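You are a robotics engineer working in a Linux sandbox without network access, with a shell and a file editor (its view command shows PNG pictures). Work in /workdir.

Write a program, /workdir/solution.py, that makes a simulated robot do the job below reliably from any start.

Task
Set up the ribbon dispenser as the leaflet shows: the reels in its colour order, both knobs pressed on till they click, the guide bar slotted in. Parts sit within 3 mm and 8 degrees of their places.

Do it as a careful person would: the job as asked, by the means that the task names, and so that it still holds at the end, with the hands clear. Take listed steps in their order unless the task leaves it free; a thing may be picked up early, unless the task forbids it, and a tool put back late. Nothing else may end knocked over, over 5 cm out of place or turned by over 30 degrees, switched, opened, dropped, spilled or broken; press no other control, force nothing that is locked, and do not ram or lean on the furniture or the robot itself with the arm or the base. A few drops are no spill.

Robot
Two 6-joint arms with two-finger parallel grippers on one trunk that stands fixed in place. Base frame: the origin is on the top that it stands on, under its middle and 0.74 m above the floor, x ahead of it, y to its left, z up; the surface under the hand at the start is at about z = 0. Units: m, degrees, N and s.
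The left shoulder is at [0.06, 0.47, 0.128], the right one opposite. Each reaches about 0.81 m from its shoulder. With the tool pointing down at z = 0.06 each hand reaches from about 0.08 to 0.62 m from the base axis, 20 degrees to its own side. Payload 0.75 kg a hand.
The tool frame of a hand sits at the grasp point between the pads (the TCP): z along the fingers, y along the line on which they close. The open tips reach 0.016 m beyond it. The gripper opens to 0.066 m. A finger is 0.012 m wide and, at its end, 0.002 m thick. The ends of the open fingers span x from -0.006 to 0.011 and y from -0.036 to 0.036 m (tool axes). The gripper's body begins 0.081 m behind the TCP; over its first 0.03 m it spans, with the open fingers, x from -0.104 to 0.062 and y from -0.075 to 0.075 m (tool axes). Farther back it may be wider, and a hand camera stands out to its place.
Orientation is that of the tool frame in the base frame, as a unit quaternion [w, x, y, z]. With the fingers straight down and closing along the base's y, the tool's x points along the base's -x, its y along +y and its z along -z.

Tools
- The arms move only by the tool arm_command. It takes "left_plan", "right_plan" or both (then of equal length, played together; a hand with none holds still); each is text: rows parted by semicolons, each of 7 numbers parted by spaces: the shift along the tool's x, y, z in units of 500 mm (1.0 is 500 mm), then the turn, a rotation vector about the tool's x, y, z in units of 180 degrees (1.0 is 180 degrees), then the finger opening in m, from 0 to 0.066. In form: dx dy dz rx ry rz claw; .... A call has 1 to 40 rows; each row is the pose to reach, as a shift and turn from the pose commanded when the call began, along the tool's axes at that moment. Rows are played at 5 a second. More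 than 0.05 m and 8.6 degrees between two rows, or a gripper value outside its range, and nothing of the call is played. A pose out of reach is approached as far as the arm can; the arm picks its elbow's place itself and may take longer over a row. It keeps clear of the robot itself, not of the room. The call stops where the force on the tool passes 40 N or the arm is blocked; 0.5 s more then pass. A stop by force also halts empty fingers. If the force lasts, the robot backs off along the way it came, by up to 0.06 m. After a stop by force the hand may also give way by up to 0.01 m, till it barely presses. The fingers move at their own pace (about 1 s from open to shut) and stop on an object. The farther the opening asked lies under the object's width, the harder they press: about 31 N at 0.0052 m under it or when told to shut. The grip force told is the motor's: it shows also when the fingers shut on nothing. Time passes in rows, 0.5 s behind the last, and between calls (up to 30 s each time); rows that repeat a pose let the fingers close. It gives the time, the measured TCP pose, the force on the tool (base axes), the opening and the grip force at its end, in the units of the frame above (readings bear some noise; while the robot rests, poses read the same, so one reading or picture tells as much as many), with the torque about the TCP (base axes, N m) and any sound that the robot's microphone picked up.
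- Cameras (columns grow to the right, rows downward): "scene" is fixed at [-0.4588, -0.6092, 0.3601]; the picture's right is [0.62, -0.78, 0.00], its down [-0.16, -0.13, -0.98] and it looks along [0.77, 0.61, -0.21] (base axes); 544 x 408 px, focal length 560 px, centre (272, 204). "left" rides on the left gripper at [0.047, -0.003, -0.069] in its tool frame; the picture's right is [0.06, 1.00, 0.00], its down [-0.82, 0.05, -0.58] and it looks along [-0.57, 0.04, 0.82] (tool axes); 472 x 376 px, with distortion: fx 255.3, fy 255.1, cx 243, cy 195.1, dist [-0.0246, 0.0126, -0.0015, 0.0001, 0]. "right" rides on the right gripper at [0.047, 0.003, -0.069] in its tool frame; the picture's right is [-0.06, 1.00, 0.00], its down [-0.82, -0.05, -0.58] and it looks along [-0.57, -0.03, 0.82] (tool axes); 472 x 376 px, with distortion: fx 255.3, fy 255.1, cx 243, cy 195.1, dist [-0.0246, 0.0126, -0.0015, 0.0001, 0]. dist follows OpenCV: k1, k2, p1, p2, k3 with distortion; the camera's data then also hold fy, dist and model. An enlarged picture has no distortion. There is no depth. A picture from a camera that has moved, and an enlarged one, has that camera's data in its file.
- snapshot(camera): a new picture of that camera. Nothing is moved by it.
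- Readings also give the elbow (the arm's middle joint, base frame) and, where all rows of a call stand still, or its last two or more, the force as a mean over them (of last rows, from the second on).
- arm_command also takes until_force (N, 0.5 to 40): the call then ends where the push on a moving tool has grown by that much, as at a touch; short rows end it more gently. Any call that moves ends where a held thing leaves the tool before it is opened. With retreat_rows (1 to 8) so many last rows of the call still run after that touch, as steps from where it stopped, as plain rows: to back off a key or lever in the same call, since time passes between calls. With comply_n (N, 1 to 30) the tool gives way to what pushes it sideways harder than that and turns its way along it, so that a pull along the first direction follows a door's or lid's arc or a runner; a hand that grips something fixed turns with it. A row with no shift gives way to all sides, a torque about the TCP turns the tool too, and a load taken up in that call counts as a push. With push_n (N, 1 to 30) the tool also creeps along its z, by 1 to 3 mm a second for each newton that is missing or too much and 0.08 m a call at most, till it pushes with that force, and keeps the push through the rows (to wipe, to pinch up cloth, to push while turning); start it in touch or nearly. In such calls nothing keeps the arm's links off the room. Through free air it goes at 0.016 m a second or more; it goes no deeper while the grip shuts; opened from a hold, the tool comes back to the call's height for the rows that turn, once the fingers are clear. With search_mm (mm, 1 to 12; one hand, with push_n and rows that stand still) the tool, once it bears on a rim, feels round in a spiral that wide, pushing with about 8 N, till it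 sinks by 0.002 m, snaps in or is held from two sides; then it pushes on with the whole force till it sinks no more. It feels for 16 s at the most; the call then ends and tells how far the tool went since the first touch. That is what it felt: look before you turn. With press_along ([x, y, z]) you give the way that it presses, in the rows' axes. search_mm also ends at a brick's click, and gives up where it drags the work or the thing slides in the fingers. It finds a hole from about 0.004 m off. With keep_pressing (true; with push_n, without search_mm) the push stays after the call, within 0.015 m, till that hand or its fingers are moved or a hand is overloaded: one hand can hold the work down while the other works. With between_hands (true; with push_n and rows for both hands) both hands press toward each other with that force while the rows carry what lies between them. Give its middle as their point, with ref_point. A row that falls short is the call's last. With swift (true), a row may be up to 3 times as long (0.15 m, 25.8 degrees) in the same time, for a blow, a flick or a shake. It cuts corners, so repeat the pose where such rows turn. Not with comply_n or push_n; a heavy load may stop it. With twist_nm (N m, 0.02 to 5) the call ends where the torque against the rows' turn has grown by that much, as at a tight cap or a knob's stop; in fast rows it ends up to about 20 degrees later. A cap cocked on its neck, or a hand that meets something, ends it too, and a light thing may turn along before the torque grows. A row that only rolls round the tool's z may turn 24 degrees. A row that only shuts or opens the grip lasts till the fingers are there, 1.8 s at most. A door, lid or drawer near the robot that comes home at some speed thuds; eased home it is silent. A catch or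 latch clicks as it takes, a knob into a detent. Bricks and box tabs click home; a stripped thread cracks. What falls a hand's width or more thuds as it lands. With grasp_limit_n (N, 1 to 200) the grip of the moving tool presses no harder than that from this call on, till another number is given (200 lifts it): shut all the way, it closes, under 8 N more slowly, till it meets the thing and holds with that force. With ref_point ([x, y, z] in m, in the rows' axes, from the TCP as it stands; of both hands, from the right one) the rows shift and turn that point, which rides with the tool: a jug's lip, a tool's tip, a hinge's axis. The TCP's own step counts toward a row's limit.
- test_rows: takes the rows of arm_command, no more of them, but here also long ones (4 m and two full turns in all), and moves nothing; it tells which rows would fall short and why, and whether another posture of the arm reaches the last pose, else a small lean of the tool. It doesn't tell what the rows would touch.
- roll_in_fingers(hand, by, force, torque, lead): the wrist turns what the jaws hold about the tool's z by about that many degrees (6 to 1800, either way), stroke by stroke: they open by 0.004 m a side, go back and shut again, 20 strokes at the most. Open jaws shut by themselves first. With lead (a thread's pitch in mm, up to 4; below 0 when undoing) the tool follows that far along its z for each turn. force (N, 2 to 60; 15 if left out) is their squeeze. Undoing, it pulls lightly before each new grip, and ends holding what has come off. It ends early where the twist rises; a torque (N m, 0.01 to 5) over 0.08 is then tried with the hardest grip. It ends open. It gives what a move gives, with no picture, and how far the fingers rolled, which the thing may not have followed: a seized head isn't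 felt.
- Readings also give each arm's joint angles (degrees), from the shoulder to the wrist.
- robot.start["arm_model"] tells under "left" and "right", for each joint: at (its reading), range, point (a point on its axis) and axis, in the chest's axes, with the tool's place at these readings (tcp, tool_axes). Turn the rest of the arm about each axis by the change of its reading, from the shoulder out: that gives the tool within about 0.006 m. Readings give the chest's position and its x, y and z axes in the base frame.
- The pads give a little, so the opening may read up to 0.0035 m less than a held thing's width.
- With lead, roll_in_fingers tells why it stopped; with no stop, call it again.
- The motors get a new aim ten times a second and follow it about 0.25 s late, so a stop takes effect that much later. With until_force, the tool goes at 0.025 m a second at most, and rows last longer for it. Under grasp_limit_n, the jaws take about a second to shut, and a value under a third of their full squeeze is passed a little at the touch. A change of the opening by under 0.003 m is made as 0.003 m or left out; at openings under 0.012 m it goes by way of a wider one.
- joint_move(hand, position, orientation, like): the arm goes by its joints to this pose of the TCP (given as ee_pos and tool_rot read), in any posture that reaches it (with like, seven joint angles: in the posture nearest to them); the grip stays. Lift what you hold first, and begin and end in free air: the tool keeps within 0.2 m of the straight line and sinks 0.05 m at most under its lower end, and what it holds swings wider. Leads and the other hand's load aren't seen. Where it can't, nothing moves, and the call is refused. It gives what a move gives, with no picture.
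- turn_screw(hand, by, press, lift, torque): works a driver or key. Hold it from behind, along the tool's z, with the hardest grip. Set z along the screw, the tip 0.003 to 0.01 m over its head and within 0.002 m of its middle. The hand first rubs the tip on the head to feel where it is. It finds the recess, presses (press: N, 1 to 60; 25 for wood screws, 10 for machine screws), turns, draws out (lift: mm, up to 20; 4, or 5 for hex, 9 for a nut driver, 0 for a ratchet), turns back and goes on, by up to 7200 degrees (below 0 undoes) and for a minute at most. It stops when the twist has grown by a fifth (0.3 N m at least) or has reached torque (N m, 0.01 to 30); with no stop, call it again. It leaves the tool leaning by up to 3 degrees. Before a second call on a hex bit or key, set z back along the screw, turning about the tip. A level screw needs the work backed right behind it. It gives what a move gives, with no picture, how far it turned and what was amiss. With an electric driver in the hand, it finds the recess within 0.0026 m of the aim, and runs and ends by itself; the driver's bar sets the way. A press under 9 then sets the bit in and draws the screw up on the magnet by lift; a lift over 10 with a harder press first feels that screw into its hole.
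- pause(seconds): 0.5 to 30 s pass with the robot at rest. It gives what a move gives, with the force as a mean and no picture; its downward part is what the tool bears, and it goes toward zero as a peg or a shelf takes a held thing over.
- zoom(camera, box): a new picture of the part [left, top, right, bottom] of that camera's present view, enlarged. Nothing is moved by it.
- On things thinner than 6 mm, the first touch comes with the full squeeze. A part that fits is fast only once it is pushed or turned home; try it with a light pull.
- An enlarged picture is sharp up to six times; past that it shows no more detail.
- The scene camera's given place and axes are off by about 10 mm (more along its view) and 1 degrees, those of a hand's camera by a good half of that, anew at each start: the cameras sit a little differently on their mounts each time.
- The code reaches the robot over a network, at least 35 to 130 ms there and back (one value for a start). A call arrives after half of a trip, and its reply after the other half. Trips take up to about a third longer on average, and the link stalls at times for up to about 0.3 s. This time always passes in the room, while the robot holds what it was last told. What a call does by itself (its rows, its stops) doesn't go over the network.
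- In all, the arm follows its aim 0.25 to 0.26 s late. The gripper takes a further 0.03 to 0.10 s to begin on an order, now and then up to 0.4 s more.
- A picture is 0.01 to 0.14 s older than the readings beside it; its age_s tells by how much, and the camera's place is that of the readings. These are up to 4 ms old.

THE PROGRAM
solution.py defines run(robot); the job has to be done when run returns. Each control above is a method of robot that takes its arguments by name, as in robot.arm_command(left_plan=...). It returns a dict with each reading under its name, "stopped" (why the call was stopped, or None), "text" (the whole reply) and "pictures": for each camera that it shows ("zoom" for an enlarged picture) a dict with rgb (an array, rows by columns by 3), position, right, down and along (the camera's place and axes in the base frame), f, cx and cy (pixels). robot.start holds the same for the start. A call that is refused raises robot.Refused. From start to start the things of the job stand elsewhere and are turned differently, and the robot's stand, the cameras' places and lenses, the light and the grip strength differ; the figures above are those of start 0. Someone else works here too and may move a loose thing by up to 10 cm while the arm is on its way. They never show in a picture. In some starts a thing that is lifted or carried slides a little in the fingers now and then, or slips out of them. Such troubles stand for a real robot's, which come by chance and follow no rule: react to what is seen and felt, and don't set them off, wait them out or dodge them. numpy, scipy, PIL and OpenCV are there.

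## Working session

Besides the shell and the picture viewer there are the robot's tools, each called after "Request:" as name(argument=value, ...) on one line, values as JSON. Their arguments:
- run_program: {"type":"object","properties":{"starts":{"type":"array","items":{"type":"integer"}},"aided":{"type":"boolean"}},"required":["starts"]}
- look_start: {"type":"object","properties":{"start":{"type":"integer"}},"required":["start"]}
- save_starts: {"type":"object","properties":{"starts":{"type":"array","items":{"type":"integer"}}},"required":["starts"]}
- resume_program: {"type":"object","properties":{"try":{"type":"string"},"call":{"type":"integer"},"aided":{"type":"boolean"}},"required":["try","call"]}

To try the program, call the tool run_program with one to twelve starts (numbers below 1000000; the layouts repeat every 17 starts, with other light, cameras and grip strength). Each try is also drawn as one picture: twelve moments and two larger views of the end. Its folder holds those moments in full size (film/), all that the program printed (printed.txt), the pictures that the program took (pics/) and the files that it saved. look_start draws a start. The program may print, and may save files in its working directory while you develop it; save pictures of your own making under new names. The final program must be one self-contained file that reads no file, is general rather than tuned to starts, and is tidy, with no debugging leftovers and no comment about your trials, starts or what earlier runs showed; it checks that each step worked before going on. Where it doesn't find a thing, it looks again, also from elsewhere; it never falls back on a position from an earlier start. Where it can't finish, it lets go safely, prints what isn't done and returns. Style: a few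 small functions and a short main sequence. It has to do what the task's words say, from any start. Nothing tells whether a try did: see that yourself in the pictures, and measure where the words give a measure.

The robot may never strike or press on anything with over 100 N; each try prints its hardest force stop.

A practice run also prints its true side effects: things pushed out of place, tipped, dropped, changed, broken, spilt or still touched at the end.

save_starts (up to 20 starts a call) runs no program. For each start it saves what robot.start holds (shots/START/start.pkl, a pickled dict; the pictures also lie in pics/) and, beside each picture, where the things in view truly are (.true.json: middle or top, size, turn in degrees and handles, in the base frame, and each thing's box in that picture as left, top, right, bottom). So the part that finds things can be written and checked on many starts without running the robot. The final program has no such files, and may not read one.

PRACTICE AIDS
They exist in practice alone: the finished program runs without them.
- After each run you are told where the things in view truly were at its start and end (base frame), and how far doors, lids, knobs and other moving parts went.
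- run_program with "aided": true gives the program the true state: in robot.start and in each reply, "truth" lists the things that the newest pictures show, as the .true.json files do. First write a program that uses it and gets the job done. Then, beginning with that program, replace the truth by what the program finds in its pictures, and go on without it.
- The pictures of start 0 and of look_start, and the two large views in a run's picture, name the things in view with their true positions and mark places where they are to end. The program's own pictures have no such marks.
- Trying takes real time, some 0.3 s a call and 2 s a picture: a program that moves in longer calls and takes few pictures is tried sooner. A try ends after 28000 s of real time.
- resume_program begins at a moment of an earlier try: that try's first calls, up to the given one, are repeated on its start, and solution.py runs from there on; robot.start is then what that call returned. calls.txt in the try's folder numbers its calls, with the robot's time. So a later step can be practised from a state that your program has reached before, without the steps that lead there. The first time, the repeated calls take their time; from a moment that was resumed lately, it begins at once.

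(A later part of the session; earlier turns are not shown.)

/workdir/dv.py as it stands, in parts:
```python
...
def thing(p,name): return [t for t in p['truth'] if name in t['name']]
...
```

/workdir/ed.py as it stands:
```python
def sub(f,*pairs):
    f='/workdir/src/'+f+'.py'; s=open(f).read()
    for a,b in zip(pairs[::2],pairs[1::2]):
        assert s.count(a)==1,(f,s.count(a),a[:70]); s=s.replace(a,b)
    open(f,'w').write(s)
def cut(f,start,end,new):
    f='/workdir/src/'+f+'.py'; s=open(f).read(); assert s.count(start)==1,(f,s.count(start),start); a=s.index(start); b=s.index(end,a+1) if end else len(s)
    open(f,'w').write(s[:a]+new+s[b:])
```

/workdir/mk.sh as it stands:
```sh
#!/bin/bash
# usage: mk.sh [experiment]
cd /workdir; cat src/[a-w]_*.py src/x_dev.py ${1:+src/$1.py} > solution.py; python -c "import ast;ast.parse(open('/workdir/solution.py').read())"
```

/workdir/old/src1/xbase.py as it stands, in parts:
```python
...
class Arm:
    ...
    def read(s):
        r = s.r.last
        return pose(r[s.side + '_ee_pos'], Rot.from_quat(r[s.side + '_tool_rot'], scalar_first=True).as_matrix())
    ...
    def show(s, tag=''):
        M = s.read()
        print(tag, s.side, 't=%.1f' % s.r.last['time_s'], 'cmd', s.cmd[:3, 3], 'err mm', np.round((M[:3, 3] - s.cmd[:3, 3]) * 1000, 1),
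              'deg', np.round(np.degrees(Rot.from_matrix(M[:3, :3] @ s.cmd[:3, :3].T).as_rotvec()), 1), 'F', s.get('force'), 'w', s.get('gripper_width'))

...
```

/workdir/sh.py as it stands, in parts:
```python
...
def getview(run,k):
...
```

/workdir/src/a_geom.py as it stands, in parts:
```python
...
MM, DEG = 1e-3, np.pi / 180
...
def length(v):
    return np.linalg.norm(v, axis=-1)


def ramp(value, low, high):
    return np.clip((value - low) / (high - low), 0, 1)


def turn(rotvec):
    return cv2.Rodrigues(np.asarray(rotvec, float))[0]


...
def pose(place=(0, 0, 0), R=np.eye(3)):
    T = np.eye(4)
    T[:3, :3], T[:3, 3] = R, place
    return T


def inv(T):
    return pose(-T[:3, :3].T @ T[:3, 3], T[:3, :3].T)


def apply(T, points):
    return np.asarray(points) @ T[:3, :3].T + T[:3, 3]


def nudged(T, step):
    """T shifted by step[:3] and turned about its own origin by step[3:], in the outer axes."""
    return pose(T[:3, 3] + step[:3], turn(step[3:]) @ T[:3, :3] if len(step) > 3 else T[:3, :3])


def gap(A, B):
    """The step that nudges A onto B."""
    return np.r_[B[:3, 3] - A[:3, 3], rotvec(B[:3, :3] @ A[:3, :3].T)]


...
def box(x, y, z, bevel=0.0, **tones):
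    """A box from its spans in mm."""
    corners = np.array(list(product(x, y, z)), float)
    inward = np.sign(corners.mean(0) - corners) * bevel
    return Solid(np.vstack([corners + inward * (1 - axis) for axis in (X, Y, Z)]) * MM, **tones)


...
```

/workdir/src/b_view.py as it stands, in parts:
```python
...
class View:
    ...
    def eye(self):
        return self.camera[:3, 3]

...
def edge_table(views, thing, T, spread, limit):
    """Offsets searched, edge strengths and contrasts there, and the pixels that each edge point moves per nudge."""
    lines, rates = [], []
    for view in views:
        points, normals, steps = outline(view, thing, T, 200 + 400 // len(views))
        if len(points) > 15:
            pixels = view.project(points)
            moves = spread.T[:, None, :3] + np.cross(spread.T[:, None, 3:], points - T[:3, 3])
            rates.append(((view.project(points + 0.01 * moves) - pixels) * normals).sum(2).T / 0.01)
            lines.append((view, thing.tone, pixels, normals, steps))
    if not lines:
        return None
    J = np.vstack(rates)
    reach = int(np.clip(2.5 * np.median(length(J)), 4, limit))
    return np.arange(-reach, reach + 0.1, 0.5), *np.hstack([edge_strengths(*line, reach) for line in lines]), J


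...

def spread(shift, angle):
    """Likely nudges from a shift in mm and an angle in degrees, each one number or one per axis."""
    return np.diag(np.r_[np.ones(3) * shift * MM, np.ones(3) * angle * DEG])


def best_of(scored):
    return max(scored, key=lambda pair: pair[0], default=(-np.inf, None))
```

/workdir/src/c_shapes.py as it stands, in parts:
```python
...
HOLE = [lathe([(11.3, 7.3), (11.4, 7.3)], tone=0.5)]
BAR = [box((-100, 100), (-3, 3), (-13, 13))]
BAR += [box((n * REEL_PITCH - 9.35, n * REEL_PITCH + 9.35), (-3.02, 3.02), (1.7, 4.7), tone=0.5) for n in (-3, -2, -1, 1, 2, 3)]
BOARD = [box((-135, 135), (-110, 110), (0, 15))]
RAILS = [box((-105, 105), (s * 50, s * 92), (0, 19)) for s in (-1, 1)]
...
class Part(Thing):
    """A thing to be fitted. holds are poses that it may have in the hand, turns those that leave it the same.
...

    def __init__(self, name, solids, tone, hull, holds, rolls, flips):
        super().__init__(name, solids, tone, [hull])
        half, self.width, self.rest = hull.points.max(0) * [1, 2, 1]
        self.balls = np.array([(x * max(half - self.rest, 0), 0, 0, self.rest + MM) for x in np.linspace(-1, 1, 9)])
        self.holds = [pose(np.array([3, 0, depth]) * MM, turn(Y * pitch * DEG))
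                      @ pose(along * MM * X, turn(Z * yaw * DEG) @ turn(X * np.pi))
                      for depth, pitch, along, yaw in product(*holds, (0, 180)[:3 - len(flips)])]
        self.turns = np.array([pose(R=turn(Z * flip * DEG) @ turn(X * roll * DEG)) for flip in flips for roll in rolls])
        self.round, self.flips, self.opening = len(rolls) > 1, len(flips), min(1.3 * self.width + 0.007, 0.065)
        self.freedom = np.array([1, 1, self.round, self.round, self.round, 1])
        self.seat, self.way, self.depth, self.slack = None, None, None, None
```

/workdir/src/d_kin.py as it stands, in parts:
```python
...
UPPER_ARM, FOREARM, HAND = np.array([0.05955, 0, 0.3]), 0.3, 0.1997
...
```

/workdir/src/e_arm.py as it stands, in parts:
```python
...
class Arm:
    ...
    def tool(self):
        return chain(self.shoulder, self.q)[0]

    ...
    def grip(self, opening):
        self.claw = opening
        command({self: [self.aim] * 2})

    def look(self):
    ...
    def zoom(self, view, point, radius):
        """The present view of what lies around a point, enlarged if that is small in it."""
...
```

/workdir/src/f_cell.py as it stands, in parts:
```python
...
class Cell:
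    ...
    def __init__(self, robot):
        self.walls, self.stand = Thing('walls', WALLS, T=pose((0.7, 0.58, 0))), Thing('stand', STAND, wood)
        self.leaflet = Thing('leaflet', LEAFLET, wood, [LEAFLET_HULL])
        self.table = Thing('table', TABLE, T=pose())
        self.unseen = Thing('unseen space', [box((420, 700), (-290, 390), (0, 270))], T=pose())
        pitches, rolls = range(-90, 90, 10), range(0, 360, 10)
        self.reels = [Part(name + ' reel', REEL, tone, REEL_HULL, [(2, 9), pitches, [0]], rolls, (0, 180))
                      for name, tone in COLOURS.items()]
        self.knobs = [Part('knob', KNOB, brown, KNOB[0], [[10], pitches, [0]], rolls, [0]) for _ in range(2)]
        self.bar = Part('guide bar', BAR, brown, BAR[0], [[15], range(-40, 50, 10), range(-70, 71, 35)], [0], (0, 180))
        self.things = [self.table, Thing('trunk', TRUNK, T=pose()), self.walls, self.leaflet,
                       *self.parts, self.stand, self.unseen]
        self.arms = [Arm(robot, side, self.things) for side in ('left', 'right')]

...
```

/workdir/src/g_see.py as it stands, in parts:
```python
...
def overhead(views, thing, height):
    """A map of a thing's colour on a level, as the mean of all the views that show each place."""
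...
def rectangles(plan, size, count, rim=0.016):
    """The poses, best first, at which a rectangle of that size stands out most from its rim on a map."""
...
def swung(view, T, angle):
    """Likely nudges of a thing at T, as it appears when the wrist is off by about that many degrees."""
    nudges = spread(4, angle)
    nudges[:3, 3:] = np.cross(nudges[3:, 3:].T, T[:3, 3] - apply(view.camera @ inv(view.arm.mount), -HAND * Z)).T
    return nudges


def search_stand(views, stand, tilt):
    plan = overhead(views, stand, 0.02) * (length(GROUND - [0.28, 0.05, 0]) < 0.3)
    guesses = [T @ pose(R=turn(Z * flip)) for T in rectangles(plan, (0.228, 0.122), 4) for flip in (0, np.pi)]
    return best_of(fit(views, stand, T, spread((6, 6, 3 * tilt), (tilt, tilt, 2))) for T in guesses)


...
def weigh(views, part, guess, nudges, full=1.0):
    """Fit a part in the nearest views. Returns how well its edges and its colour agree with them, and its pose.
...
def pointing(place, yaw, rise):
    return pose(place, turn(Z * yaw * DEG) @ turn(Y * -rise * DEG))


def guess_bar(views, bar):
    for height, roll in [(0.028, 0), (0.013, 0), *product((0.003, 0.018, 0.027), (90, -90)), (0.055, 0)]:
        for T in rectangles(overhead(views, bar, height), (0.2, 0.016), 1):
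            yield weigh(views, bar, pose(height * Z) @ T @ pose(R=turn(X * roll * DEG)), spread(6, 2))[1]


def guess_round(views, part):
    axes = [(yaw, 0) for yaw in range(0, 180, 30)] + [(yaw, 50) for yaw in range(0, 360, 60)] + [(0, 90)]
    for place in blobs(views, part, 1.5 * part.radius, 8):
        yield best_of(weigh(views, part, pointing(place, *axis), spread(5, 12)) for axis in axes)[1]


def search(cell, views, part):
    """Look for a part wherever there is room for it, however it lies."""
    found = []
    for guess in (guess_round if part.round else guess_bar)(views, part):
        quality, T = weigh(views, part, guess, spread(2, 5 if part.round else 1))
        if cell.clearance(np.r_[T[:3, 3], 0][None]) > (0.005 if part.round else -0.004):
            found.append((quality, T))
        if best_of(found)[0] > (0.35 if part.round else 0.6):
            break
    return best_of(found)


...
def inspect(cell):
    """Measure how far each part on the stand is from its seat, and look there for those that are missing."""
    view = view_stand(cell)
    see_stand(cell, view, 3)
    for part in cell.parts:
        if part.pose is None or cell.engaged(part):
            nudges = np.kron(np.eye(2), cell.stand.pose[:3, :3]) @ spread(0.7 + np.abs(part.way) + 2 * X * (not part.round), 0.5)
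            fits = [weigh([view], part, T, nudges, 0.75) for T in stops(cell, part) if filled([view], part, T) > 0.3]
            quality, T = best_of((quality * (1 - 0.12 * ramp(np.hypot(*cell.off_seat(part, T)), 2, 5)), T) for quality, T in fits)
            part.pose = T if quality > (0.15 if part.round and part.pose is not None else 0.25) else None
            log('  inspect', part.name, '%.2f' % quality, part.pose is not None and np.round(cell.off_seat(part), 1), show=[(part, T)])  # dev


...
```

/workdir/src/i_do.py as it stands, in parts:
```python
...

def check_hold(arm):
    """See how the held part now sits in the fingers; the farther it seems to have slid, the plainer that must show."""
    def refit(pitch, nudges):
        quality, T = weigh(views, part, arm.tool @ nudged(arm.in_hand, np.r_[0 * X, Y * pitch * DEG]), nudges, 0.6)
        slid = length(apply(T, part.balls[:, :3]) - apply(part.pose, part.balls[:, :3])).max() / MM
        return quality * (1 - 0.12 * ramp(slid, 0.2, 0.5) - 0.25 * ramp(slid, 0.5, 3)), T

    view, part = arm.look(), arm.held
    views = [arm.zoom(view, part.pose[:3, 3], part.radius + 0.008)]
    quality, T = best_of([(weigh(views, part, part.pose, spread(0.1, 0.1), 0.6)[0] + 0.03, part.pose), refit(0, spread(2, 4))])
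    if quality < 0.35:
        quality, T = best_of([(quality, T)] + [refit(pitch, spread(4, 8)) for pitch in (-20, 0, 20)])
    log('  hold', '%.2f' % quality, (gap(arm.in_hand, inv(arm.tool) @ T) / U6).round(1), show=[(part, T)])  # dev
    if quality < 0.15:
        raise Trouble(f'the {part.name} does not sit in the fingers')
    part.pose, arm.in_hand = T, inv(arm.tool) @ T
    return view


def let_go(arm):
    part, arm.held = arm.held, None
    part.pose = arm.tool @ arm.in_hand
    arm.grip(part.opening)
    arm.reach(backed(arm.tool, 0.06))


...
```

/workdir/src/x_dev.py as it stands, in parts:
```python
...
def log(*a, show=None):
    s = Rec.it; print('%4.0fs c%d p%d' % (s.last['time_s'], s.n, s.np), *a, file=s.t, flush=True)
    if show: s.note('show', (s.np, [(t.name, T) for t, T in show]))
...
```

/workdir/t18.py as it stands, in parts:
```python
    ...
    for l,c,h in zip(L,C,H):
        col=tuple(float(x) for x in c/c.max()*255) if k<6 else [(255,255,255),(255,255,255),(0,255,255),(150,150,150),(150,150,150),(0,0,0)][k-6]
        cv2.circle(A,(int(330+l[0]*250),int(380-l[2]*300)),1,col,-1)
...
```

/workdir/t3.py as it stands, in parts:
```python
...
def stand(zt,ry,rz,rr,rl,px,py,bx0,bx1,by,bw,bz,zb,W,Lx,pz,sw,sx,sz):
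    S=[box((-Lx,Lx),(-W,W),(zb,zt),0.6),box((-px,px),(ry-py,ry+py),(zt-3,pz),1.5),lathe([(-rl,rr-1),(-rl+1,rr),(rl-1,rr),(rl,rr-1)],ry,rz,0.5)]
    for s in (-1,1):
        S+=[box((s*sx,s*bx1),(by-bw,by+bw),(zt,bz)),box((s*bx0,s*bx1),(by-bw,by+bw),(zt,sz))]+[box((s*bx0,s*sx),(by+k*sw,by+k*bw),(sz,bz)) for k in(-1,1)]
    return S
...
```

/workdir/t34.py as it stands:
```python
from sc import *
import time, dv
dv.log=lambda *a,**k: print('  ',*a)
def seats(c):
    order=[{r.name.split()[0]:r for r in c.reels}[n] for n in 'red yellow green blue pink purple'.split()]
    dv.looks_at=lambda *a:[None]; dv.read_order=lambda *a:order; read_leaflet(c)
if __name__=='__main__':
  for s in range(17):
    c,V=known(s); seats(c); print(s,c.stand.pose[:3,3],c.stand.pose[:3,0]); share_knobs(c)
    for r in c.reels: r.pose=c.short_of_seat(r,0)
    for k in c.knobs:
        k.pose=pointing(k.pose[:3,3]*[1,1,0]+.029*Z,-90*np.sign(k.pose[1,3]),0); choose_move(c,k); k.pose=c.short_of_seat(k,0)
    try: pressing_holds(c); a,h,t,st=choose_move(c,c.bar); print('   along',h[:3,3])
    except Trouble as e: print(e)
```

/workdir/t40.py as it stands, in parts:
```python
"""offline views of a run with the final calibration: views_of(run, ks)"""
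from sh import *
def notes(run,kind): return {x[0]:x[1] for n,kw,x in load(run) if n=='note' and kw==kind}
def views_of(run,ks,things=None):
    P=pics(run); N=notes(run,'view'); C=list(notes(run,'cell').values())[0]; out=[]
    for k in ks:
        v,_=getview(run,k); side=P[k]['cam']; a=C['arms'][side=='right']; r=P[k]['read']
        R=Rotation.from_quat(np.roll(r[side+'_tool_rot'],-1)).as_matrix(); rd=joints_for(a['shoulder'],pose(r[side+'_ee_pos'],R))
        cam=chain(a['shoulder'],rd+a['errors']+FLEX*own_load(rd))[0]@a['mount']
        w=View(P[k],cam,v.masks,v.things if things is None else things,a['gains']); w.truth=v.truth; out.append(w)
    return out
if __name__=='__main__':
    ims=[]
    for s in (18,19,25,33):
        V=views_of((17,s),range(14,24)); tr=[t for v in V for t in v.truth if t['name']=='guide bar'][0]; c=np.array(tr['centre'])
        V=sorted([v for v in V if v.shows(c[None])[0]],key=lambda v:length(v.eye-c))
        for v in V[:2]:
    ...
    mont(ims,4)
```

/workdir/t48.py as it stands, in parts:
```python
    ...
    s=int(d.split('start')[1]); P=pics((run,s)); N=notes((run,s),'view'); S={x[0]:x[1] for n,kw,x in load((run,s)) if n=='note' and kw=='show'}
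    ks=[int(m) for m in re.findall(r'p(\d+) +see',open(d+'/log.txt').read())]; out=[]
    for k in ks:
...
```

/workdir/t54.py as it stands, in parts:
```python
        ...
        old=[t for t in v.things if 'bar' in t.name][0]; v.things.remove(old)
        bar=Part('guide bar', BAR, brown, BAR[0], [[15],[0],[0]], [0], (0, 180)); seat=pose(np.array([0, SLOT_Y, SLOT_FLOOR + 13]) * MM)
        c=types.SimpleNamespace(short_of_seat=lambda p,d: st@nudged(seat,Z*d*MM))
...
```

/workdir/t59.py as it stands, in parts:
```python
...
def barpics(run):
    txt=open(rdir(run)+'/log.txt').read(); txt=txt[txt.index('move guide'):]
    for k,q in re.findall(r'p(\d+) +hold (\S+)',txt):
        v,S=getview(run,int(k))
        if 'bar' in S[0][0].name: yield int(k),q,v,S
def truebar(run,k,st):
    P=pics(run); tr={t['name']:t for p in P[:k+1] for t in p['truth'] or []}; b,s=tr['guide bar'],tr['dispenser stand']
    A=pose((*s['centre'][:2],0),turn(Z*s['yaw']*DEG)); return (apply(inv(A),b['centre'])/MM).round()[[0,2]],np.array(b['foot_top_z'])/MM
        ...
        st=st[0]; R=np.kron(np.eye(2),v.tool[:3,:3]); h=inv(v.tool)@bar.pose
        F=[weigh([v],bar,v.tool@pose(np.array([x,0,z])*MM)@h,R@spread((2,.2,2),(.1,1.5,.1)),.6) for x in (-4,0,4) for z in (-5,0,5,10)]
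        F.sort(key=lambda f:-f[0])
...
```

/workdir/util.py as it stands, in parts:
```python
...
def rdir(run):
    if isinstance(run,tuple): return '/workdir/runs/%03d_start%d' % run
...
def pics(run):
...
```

View /workdir/v/a.png

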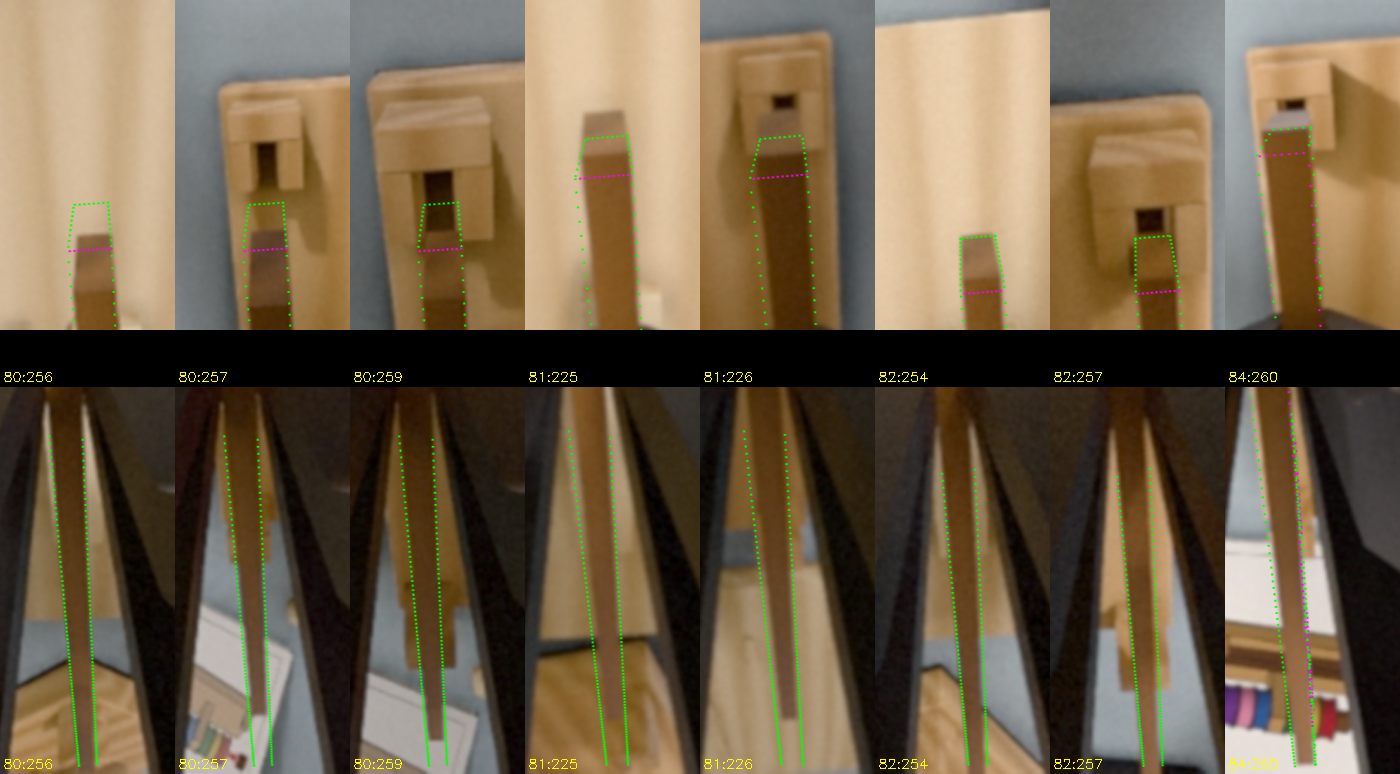

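```bash
cd /workdir && cat > t61.py <<'E'
from t59 import *
for run in [(22,s) for s in range(68,78)]+[(23,s) for s in (78,79,80,81,82,83,84,85,86,89)]:
    txt=open(rdir(run)+'/log.txt').read(); z0=float(re.search(r'found guide bar \S+ \[(.*?)\]',txt)[1].split()[2]); N=notes(run,'view')
    ks=re.findall(r'p(\d+) +see',txt[txt.index('move guide'):])[::2]
    print(run[1],'%.0f'%(z0/MM),[round(dict(N[int(k)]['things'])['guide bar'][2,3]/MM) for k in ks],[round(dict(N[int(k)]['things'])['guide bar'][2,0]/DEG,1).item() for k in ks],end=' | ')
E
python t61.py | head; python - <<'E'
from ed import *
sub('c_shapes',"BAR = [box((-100, 100), (-3, 3), (-13, 13))]\n","BAR = [box((-100, 100), (-3, 3), (-13, 13))]\nBAR += [box((e * 99.9, e * 100), (-3, 3), (-13, 13)) for e in (-1, 1)] * 2  # repeated, so that the short ends count in a fit\n")
sub('b_view',"2.5 * np.median(length(J))","max(np.percentile(length(J), [50, 90]) * [2.5, 1.5])")
E
sed -i 's/for x in (-4,0,4) for z in (-5,0,5,10)\]/for x in (0,) for z in (0,0,0)]/; s/R@spread((2,.2,2),(.1,1.5,.1))/R@piv/; s/^        F=\[/        piv=spread((2,.1,2),(.05,3,.05)); piv[:3,4]=np.cross(piv[3:,4],h[:3,3]-0.015*Z)\n        F=[/; s/,.| 3rd %.2f.%F\[2\]\[0\],desc(F\[2\]\[1\],st)/,"still %.2f"%weigh([v],bar,bar.pose,spread(.1,.1),.6)[0]/; s/(0,0,0)\]/(0,)]/' t59.py; echo; timeout 560 python t59.py 23 78 79 80 81 82 83 84 85 86 89 | head -50
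```

```text
68 27 [27, 66] [-1.6, -1.7] | 69 31 [31, 16] [-0.6, 0.2] | 70 27 [27] [0.4] | 71 27 [27, 12] [0.4, 0.0] | 72 28 [28] [0.4] | 73 30 [30] [0.2] | 74 27 [27, 13] [-0.8, 0.0] | 75 28 [28] [0.1] | 76 27 [27] [-0.2] | 77 29 [29] [0.2] | 78 27 [27] [0.6] | 79 29 [29] [-0.4] | 80 29 [29, 56, 56, 56] [2.1, 6.3, 6.3, 6.3] | 81 27 [27] [0.1] | 82 33 [33, 55] [-1.1, -5.5] | 83 28 [28] [0.4] | 84 36 [36] [0.2] | 85 30 [30] [-0.9] | 86 31 [31, 15, 15] [0.8, 0.0, 0.2] | 89 28 [28] [-0.3] | 
78 285 was 0.86   0 136 [122 149] | best 0.64  -1 135 [119 151] still 0.69 | true [  1. 136.] [123. 150.]
78 286 was 0.85   1  86 [ 69 103] | best 0.69   1  87 [ 70 103] still 0.70 | true [ 1. 87.] [ 71. 103.]
78 287 was 0.89   2  74 [ 57  91] | best 0.72   2  75 [ 58  92] still 0.72 | true [ 1. 75.] [59. 92.]
78 292 was 0.75  -0  51 [ 37  64] | best 0.64  -3  52 [ 38  67] still 0.65 | true [ 0. 52.] [39. 65.]
79 246 was 0.91  -1 137 [124 151] | best 0.82  -1 137 [123 152] still 0.75 | true [ -1. 137.] [123. 150.]
79 247 was 0.90   1  84 [ 66 101] | best 0.79   1  83 [ 64 102] still 0.72 | true [ 1. 83.] [ 65. 101.]
79 248 was 0.86  -1  73 [ 56  90] | best 0.73  -0  73 [ 55  92] still 0.64 | true [-1. 73.] [55. 90.]
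79 249 was 0.89   2  86 [ 69 103] | best 0.78   1  84 [ 68 101] still 0.76 | true [ 1. 85.] [ 67. 103.]
79 250 was 0.86   1  73 [ 56  91] | best 0.70   1  73 [ 54  92] still 0.64 | true [ 1. 73.] [55. 91.]
80 257 was 0.67  -1 134 [120 147] | best 0.71   4 128 [109 148] still 0.51 | true [  3. 124.] [ 98. 150.]
80 258 was 0.63   3  85 [ 68 102] | best 0.63   7  82 [ 68  96] still 0.48 | true [ 7. 76.] [53. 99.]
80 259 was 0.71   3  75 [ 57  93] | best 0.63  -2  69 [ 56  83] still 0.54 | true [ 8. 69.] [52. 86.]
80 260 was 0.74   4  86 [ 69 104] | best 0.68  -1  81 [ 68  95] still 0.55 | true [ 9. 81.] [64. 99.]
80 261 was 0.75   2  74 [ 57  91] | best 0.57  -0  71 [ 55  86] still 0.58 | true [ 7. 69.] [52. 86.]
81 226 was 0.43  -1 133 [118 148] | best 0.63   1 119 [ 97 141] still 0.33 | true [  2. 115.] [ 93. 137.]
81 227 was 0.37  -1  84 [ 66 103] | best 0.70   1  69 [ 52  86] still 0.29 | true [-0. 67.] [51. 83.]
81 228 was 0.36  -1  74 [ 56  92] | best 0.59   1  63 [ 46  79] still 0.27 | true [-1. 59.] [46. 72.]
81 233 was 0.39  -1  57 [ 43  71] | best 0.43   3  49 [ 30  68] still 0.31 | true [-0. 45.] [32. 58.]
82 255 was 0.77   1 134 [121 148] | best 0.85  -0 131 [114 147] still 0.69 | true [ -0. 128.] [114. 143.]
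82 256 was 0.73  -3  82 [ 65  99] | best 0.76  -4  78 [ 58  98] still 0.55 | true [-3. 76.] [57. 95.]
82 257 was 0.60  -2  74 [ 56  91] | best 0.68  -3  70 [ 50  90] still 0.45 | true [-4. 67.] [48. 86.]
82 262 was 0.70   1  55 [ 42  68] | best 0.66   4  53 [ 37  70] still 0.50 | true [-1. 55.] [32. 78.]
83 211 was 0.81   1 138 [124 151] | best 0.67   1 138 [124 152] still 0.67 | true [  2. 137.] [124. 150.]
83 212 was 0.83   3  85 [ 67 102] | best 0.69   3  85 [ 67 103] still 0.69 | true [ 4. 85.] [ 68. 102.]
83 213 was 0.78   1  74 [ 57  91] | best 0.64   2  74 [ 57  92] still 0.62 | true [ 2. 74.] [57. 91.]
83 214 was 0.87   2  87 [ 69 104] | best 0.75   2  87 [ 70 104] still 0.75 | true [ 3. 87.] [ 70. 104.]
83 215 was 0.77   2  72 [ 55  89] | best 0.64   2  72 [ 55  89] still 0.64 | true [ 3. 71.] [55. 88.]
84 260 was 0.61  -0 136 [123 149] | best 0.67   0 130 [111 149] still 0.56 | true [ -3. 128.] [115. 141.]
84 261 was 0.56   1  85 [ 68 103] | best 0.66   2  79 [ 63  94] still 0.52 | true [-1. 77.] [60. 95.]
84 262 was 0.51   2  74 [ 57  92] | best 0.67  -1  66 [ 52  80] still 0.47 | true [-0. 66.] [49. 83.]
84 267 was 0.58   1  55 [ 41  68] | best 0.63   1  49 [ 34  63] still 0.49 | true [-1. 50.] [32. 68.]
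85 210 was 0.88   1 136 [122 150] | best 0.73  -0 135 [119 151] still 0.69 | true [ -1. 135.] [120. 150.]
85 211 was 0.87  -2  86 [ 69 103] | best 0.74  -3  86 [ 66 105] still 0.71 | true [-3. 85.] [ 66. 104.]
85 212 was 0.82  -2  74 [ 56  91] | best 0.73  -2  74 [ 53  94] still 0.67 | true [-3. 72.] [53. 92.]
85 217 was 0.74   1  52 [ 38  65] | best 0.69   0  54 [ 35  74] still 0.67 | true [ 0. 53.] [34. 72.]
86 225 was 0.37  -3 133 [118 148] | best 0.42   3 133 [120 147] still 0.44 | true [  2. 125.] [100. 151.]
86 226 was 0.40   1  85 [ 68 102] | best 0.24   1  83 [ 61 104] still 0.07 | true [ 7. 77.] [58. 96.]
86 227 was 0.25   1  74 [ 60  87] | best 0.30   0  64 [ 49  79] still 0.10 | true [ 8. 67.] [52. 83.]
89 240 was 0.94   2 149 [134 164] | best 0.84   2 149 [133 166] still 0.84 | true [  4. 146.] [131. 161.]
89 241 was 0.87   3  85 [ 68 102] | best 0.78   4  85 [ 66 104] still 0.79 | true [ 4. 83.] [ 66. 100.]
89 242 was 0.76   2  70 [ 53  87] | best 0.71   3  70 [ 52  88] still 0.69 | true [ 3. 71.] [53. 88.]
89 247 was 0.77  -0  53 [ 39  66] | best 0.70  -1  54 [ 39  69] still 0.64 | true [-0. 57.] [39. 75.]
```

```bash
cd /workdir && awk '/move guide/{f=1} f' runs/023_start81/log.txt | head -8 | cut -c1-110; python - <<'E'
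from t59 import *
run=(23,81); P=pics(run)
for k in range(222,227):
    v,S=getview(run,k); print(k,v.tool[:3,3],P[k]['read']['right_force'],[(t['name'][:9],t['centre'],t['foot_top_z']) for t in P[k]['truth'] if 'bar' in t['name']])
E
python sh.py 23 81 222-224 -s 1 -c 3
```

```text
 558s c444 p222 move guide bar right cost 3.1 pitch 0 False
 561s c446 p223   see 0.76 [-0.3  0.3  0.  -0.  -0.   0.1]
 563s c447 p223     miss [-0.1  0.1  0.9] [ 1  1  1 -1 -1  1]
 563s c448 p224   see 0.76 [-0.2  0.1  0.   0.   0.  -0.1]
 564s c449 p224     miss [ 0.6 -0.6 -0.1] [ 1  1  1 -1 -1  1]
 566s c450 p224   grip 0.0049 [ 0.2 -0.6 -0.6  0.1  0.1 -0. ]
 568s c452 p225   hold 0.41 [ 0.  0. -0.  0.  0.  0.]
 571s c454 p226   hold 0.43 [-0.  0.  0.  0. -0. -0.]
222 [ 0.2126 -0.277   0.2256] [1.0, 0.3, -3.5] [('guide bar', [0.232, -0.257, 0.028], [0.015, 0.041]), ('reel and ', [0.309, -0.277, 0.013], [0.0, 0.025])]
223 [ 0.211  -0.3194  0.1022] [3.6, 4.4, 0.7] [('guide bar', [0.232, -0.257, 0.028], [0.015, 0.041]), ('reel and ', [0.309, -0.277, 0.013], [0.0, 0.025])]
224 [ 0.211  -0.3193  0.0713] [1.2, -0.8, 3.9] [('guide bar', [0.232, -0.257, 0.028], [0.015, 0.041]), ('reel and ', [0.309, -0.277, 0.013], [0.0, 0.025])]
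225 [ 0.21   -0.3205  0.0913] [0.6, -0.4, -5.0] [('guide bar', [0.232, -0.259, 0.06], [0.04, 0.08]), ('reel and ', [0.309, -0.277, 0.013], [0.0, 0.025])]
226 [ 0.2641 -0.0493  0.147 ] [-2.0, -5.1, 0.3] [('guide bar', [0.271, 0.013, 0.115], [0.093, 0.137]), ('reel and ', [0.309, -0.277, 0.013], [0.0, 0.025])]
```

View /workdir/v/a.png

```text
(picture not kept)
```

```bash
cd /workdir && cat > e5.py <<'E'
from ed import *
sub('b_view','''def spread(shift, angle):
    """Likely nudges from a shift in mm and an angle in degrees, each one number or one per axis."""
    return np.diag(np.r_[np.ones(3) * shift * MM, np.ones(3) * angle * DEG])
''','''def spread(shift, angle, frame=pose(), lever=0 * X):
    """Likely nudges from a shift in mm and an angle in degrees, each one number or one per axis of a frame.

    lever leads from the pivot to the thing."""
    nudges = np.kron(np.eye(2), frame[:3, :3]) * np.r_[np.ones(3) * shift * MM, np.ones(3) * angle * DEG]
    nudges[:3, 3:] = np.cross(nudges[3:, 3:].T, lever).T
    return nudges
''')
cut('g_see','    nudges = spread(4, angle)','def search_stand','''    return spread(4, angle, lever=T[:3, 3] - apply(view.camera @ inv(view.arm.mount), -HAND * Z))


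''')
sub('g_see',"np.kron(np.eye(2), cell.stand.pose[:3, :3]) @ spread(0.7 + np.abs(part.way) + 2 * X * (not part.round), 0.5)",
"spread(0.7 + np.abs(part.way) + 2 * X * (not part.round), 0.5, cell.stand.pose)")
cut('g_see','def guess_bar','def guess_round','''def guess_bar(views, bar):
    """Poses of the bar on its edge, on a board, on the table or across the slots."""
    for height in (0.028, 0.013, 0.055):
        nudges = spread(6, 2) * (bar.freedom if height < 0.05 else 1)
        for T in rectangles(overhead(views, bar, height), (0.2, 0.016), 2):
            yield weigh(views, bar, pose(height * Z) @ T, nudges)[1]


''')
sub('g_see',"spread(2, 5 if part.round else 1))","spread(2, 5 if part.round else 1) * part.freedom)")
sub('c_shapes','''    def __init__(self, name, solids, tone, hull, holds, rolls, flips):''','''    def __init__(self, name, solids, tone, hull, spots, pitches, rolls, flips):''',
"for depth, pitch, along, yaw in product(*holds, (0, 180)[:3 - len(flips)])]","for (depth, along), pitch, yaw in product(spots, pitches, (0, 180)[:3 - len(flips)])]")
sub('f_cell',"[(2, 9), pitches, [0]], rolls","[(2, 0), (9, 0)], pitches, rolls","[[10], pitches, [0]], rolls","[(10, 0)], pitches, rolls",
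"BAR[0], [[15], range(-40, 50, 10), range(-70, 71, 35)], [0], (0, 180))","BAR[0], [(10, -70), (15, -35), (15, 0), (15, 35), (15, 70)],\n                        range(-40, 50, 10), [0], (0, 180))")
cut('i_do','def check_hold(arm):','    log(','''def check_hold(arm):
    """See how the held part now sits in the fingers; the farther it seems to have slid, the plainer that must show."""
    def refit(pitch, size):
        nudges = spread(2, 4) if part.round else spread((2, 0.1, 2), (0.05, 3, 0.05), tool, (part.pose - tool)[:3, 3])
        quality, T = weigh(views, part, tool @ nudged(arm.in_hand, np.r_[0 * X, Y * pitch * DEG]), size * nudges, 0.6)
        slid = gap(pose(), inv(tool) @ T @ inv(arm.in_hand))
        return quality * (1 - (0.37 if part.round else 0.15) * ramp(length(slid[:3]) / MM + 8 * length(slid[3:]), -0.7, 3)), T

    view, part, tool = arm.look(), arm.held, arm.tool
    views = [arm.zoom(view, part.pose[:3, 3], part.radius + 0.008)]
    quality, T = best_of([(weigh(views, part, part.pose, spread(0.1, 0.1), 0.6)[0] + 0.03, part.pose), refit(0, 1)])
    if quality < 0.35:
        quality, T = best_of([(quality, T)] + [refit(pitch, 2) for pitch in ((-20, 0, 20) if part.round else [0])])
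''')
E
python e5.py; ./mk.sh; cat > t62.py <<'E'
"""bar search offline"""
from t40 import *
import re,types
for run in [(23,s) for s in (78,79,80,81,82,83,84,85,86,89)]+[(22,s) for s in range(68,78)]:
    txt=open(rdir(run)+'/log.txt').read(); k=int(re.search(r'p(\d+) found guide',txt)[1]); V=views_of(run,range(k-9,k+1))
    bar=Part('guide bar', BAR, brown, BAR[0], [(15,0)],[0], [0], (0, 180)); c=types.SimpleNamespace(clearance=lambda b:1)
    q,T=search(c,V,bar); C=list(notes(run,'cell').values())[0]; st=[t['pose'] for t in C['things'] if t['name']=='stand'][0]
    tr={t['name']:t for p in pics(run)[:k] for t in p['truth']}; s=tr['dispenser stand']; A=st@inv(pose((*s['centre'][:2],0),turn(Z*s['yaw']*DEG)))
    print(run[1],'%.2f'%q,((T[:3,3]-apply(A,tr['guide bar']['centre']))/MM).round(),end=' | ')
E
timeout 280 python t62.py | head; echo; timeout 280 python t34.py 2>&1 | grep "guide" | cut -c18-80 | tr '\n' '|'
```

```text
78 0.55 [-0. -1.  1.] | 79 0.49 [ 1. -0.  1.] | 80 0.46 [-1. -0.  0.] | 81 0.39 [-0. -1.  1.] | 82 0.47 [ 1. -0.  0.] | 83 0.45 [ 0. -1.  0.] | 84 0.34 [-1.  1.  7.] | 85 0.36 [-2.  0.  0.] | 86 0.45 [-5.  2.  0.] | 89 0.54 [-1. -0.  0.] | 68 0.37 [-3.  0.  0.] | 69 0.48 [-5.  1.  0.] | 70 0.49 [ 3. -1.  0.] | 71 0.54 [ 2. -0.  1.] | 72 0.59 [-1. -1.  0.] | 73 0.51 [-0.  1.  0.] | 74 0.53 [-2. -0.  0.] | 75 0.53 [-2. -0.  0.] | 76 0.34 [-1. -1.  0.] | 77 0.56 [-1. -1.  0.] | 
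 right cost 7.9 pitch 0 False| right cost 9.8 pitch 0 [ 0.1   -0.12   0.013]| right cost 8.7 pitch 0 [ 0.14  -0.16   0.013]| right cost 9.4 pitch 0 [ 0.14  -0.2    0.013]| right cost 9.0 pitch 0 [ 0.1   -0.08   0.013]| right cost 7.6 pitch 0 False| right cost 9.1 pitch 0 [ 0.18  -0.2    0.013]| right cost 9.0 pitch 0 [ 0.14  -0.2    0.013]| right cost 8.6 pitch 0 False| right cost 8.2 pitch -30 False| left cost 9.0 pitch -30 False| right cost 8.9 pitch 0 [ 0.18  -0.2    0.013]| right cost 8.1 pitch 0 False| right cost 8.2 pitch 0 False| right cost 7.5 pitch 0 False| right cost 9.0 pitch 0 False| right cost 8.6 pitch 0 False|
```

```bash
cd /workdir && cat > e6.py <<'E'
from ed import *
sub('f_cell',"(10, -70)","(12.5, -70)")
sub('i_do',"    arm.grip(part.opening)\n","    arm.grip(min(part.opening, 2.1 * part.width))\n")
cut('g_see','def guess_bar','def guess_round','''def guess_bar(views, bar):
    """Poses of the bar on its edge, on a board or on the table."""
    for height in (0.028, 0.013):
        for T in rectangles(overhead(views, bar, height), (0.2, 0.016), 2):
            yield weigh(views, bar, pose(height * Z) @ T, spread(6, 2) * bar.freedom)[1]


''')
E
python e6.py; ./mk.sh; cat > t63.py <<'E'
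"""bar follow / see offline"""
from t40 import *
import re,types
for run in [(23,s) for s in (78,79,80,81,82,83,84,85,86,89)]+[(22,s) for s in range(68,78)]:
    txt=open(rdir(run)+'/log.txt').read(); P=pics(run)
    for k in map(int,re.findall(r'p(\d+) move guide',txt)):
        bar=Part('guide bar', BAR, brown, BAR[0], [(15,0)],[0], [0], (0, 180)); out=[]
        for j,(nud,full) in enumerate([(spread((6,6,0),4),.75),(spread(6,6),.6),(spread(2,2),.6)]):
            v,S=getview(run,k+j); old=[t for t in v.things if 'bar' in t.name][0]; v.things.remove(old)
            if j==0:
                T=old.pose.copy()
                if T[2,3]<.04: T=pointing((*T[:2,3],.028 if T[2,3]>.02 else .013),np.arctan2(T[1,0],T[0,0])/DEG,0)
            q,T2=weigh([v],bar,T,nud*bar.freedom,full); out.append('%.2f %+.1f'%(q,(inv(T)@T2)[0,3]/MM)); T=T2
        print(run[1],'z%.0f'%(T[2,3]/MM),*out,sep='  ')
E
timeout 200 python t63.py | head -40; timeout 200 python t34.py 2>&1 | grep "guide" | cut -c18-80 | tr '\n' '|'; sed -i 's/\[\[15\],\[0\],\[0\]\], \[0\]/[(15,0)],[0],[0]/; s/nud=np.c_.*/nud=spread((2.7,.7,1.7),.5,st)/' t54.py; echo; timeout 170 python t54.py 23 78 79 80 81 82 83 84 85 86 89 | sed 's/array//;s/fill//' | cut -c1-110 | head -30
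```

```text
78  z28  0.58 -0.4  0.81 +0.2  0.81 +0.1
79  z28  0.51 -0.6  0.87 -0.1  0.83 +0.4
80  z28  0.52 +0.7  0.83 +0.0  0.80 -0.3
80  z56  0.52 +0.1  0.35 +0.6  0.41 +2.6
80  z56  0.50 +0.3  0.79 -2.1  0.73 -2.4
81  z28  0.47 -0.7  0.72 +0.5  0.70 +0.0
82  z28  0.50 +2.6  0.70 -0.3  0.74 -0.2
82  z55  0.75 +5.3  0.60 -11.5  0.54 -1.2
83  z28  0.40 -0.1  0.61 -0.0  0.71 -0.5
84  z28  0.48 +2.3  0.73 +0.1  0.62 -0.1
85  z28  0.49 -0.8  0.82 -0.2  0.79 -0.0
86  z28  0.47 +1.5  0.85 -0.7  0.68 -0.2
86  z13  0.72 -1.2  0.63 -1.5  0.54 +0.1
86  z13  0.46 +0.3  0.66 -0.3  0.45 +0.1
89  z28  0.51 -0.4  0.84 -0.5  0.70 -0.2
68  z28  0.53 -0.7  0.73 -0.4  0.60 +0.2
68  z66  0.34 +0.8  0.23 -2.6  0.32 -1.7
69  z28  0.56 +0.5  0.81 +0.2  0.60 -0.1
69  z13  0.79 +2.9  0.88 -1.2  0.88 +0.1
70  z28  0.49 -0.2  0.79 -0.8  0.75 +0.1
71  z28  0.42 -0.5  0.85 +0.3  0.83 +0.3
71  z13  0.59 -1.3  0.84 +1.3  0.84 -0.0
72  z28  0.52 -0.4  0.83 -0.2  0.68 -0.2
73  z28  0.50 +0.4  0.59 -0.0  0.60 +0.0
74  z28  0.40 -0.2  0.49 -0.0  0.55 -0.4
74  z13  0.64 -4.3  0.72 +0.4  0.73 +0.2
75  z28  0.53 -0.2  0.67 -0.2  0.58 +0.0
76  z28  0.47 -0.7  0.54 -0.2  0.57 -0.2
77  z28  0.48 -0.3  0.61 +0.4  0.86 +0.0
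 right cost 5.0 pitch 0 False| right cost 7.5 pitch 10 [ 0.18  -0.04   0.013]| right cost 5.7 pitch 0 False| right cost 7.9 pitch -10 [0.1   0.08  0.013]| right cost 6.6 pitch 0 [ 0.14  -0.     0.013]| right cost 4.8 pitch 0 False| right cost 7.8 pitch -10 [0.1   0.08  0.013]| right cost 5.7 pitch 0 False| right cost 5.2 pitch 0 False| right cost 6.1 pitch 0 False| right cost 7.0 pitch 0 False| right cost 5.5 pitch 0 False| right cost 4.9 pitch 0 False| right cost 4.9 pitch 0 False| right cost 4.9 pitch 0 False| right cost 5.6 pitch 0 False| right cost 5.2 pitch 0 False|
78 280 0.07 seat 0.06 z42 (' 0.57', ([  6., -44.,  53.]), -6) true absent
78 295 0.51 seat 0.51 z46 (' 0.91', ([ -1., -45.,  47.]), 2) true [ -0. -43.  45.]
79 241 0.05 seat 0.05 z42 (' 0.36', ([  6., -44.,  53.]), -6) true absent
79 259 0.62 seat 0.62 z46 (' 0.91', ([  1., -44.,  46.]), 0) true [  1. -43.  48.]
80 252 0.06 seat 0.04 z42 (' 0.38', ([  2., -44.,  51.]), 3) true absent
80 271 0.69 seat 0.49 z50 (' 0.89', ([  7., -44.,  56.]), 5) true [  8. -43.  55.]
80 286 0.71 seat 0.61 z50 (' 0.87', ([  7., -45.,  56.]), 6) true [  8. -44.  55.]
80 298 0.68 seat 0.57 z51 (' 0.89', ([  7., -44.,  56.]), 6) true [  8. -44.  55.]
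80 313 0.71 seat 0.71 z46 (' 0.91', ([  0., -44.,  46.]), 0) true [  1. -43.  45.]
81 221 0.05 seat 0.03 z46 (' 0.42', ([  9., -45.,  65.]), 0) true absent
81 236 0.50 seat 0.50 z46 (' 0.91', ([ -1., -44.,  46.]), 0) true [ -2. -43.  45.]
82 250 0.10 seat 0.06 z41 (' 0.65', ([  3., -44.,  59.]), -5) true absent
82 265 0.60 seat 0.23 z51 (' 0.91', ([ -1., -44.,  56.]), -6) true [ -1. -43.  55.]
82 280 0.61 seat 0.61 z46 (' 0.91', ([  1., -45.,  46.]), 0) true [ -1. -44.  45.]
83 205 0.05 seat 0.05 z41 (' 0.40', ([  6., -44.,  53.]), -6) true absent
83 223 0.57 seat 0.57 z46 (' 0.90', ([ -1., -44.,  46.]), 2) true [  2. -44.  45.]
84 255 0.06 seat 0.05 z42 (' 0.43', ([  1., -45.,  52.]), 6) true absent
84 270 0.57 seat 0.57 z46 (' 0.91', ([  1., -44.,  46.]), 0) true [  1. -44.  45.]
85 205 0.11 seat 0.09 z41 (' 0.53', ([ 10., -43.,  57.]), -6) true absent
85 219 0.47 seat 0.47 z47 (' 0.91', ([ -1., -44.,  47.]), 0) true [  0. -44.  52.]
86 214 0.08 seat 0.07 z41 (' 0.53', ([ -2., -45.,  50.]), -3) true absent
86 241 0.07 seat 0.06 z41 (' 0.52', ([ -2., -45.,  50.]), -3) true absent
86 256 0.58 seat 0.58 z46 (' 0.91', ([ -1., -44.,  46.]), 2) true [  0. -44.  45.]
89 235 0.10 seat 0.07 z42 (' 0.47', ([  6., -46.,  57.]), 5) true absent
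89 250 0.65 seat 0.65 z46 (' 0.84', ([  1., -44.,  46.]), 0) true [  0. -44.  45.]
```

```bash
cd /workdir && ./mk.sh && cp -r src old/src_024
```

```text
(no output)
```

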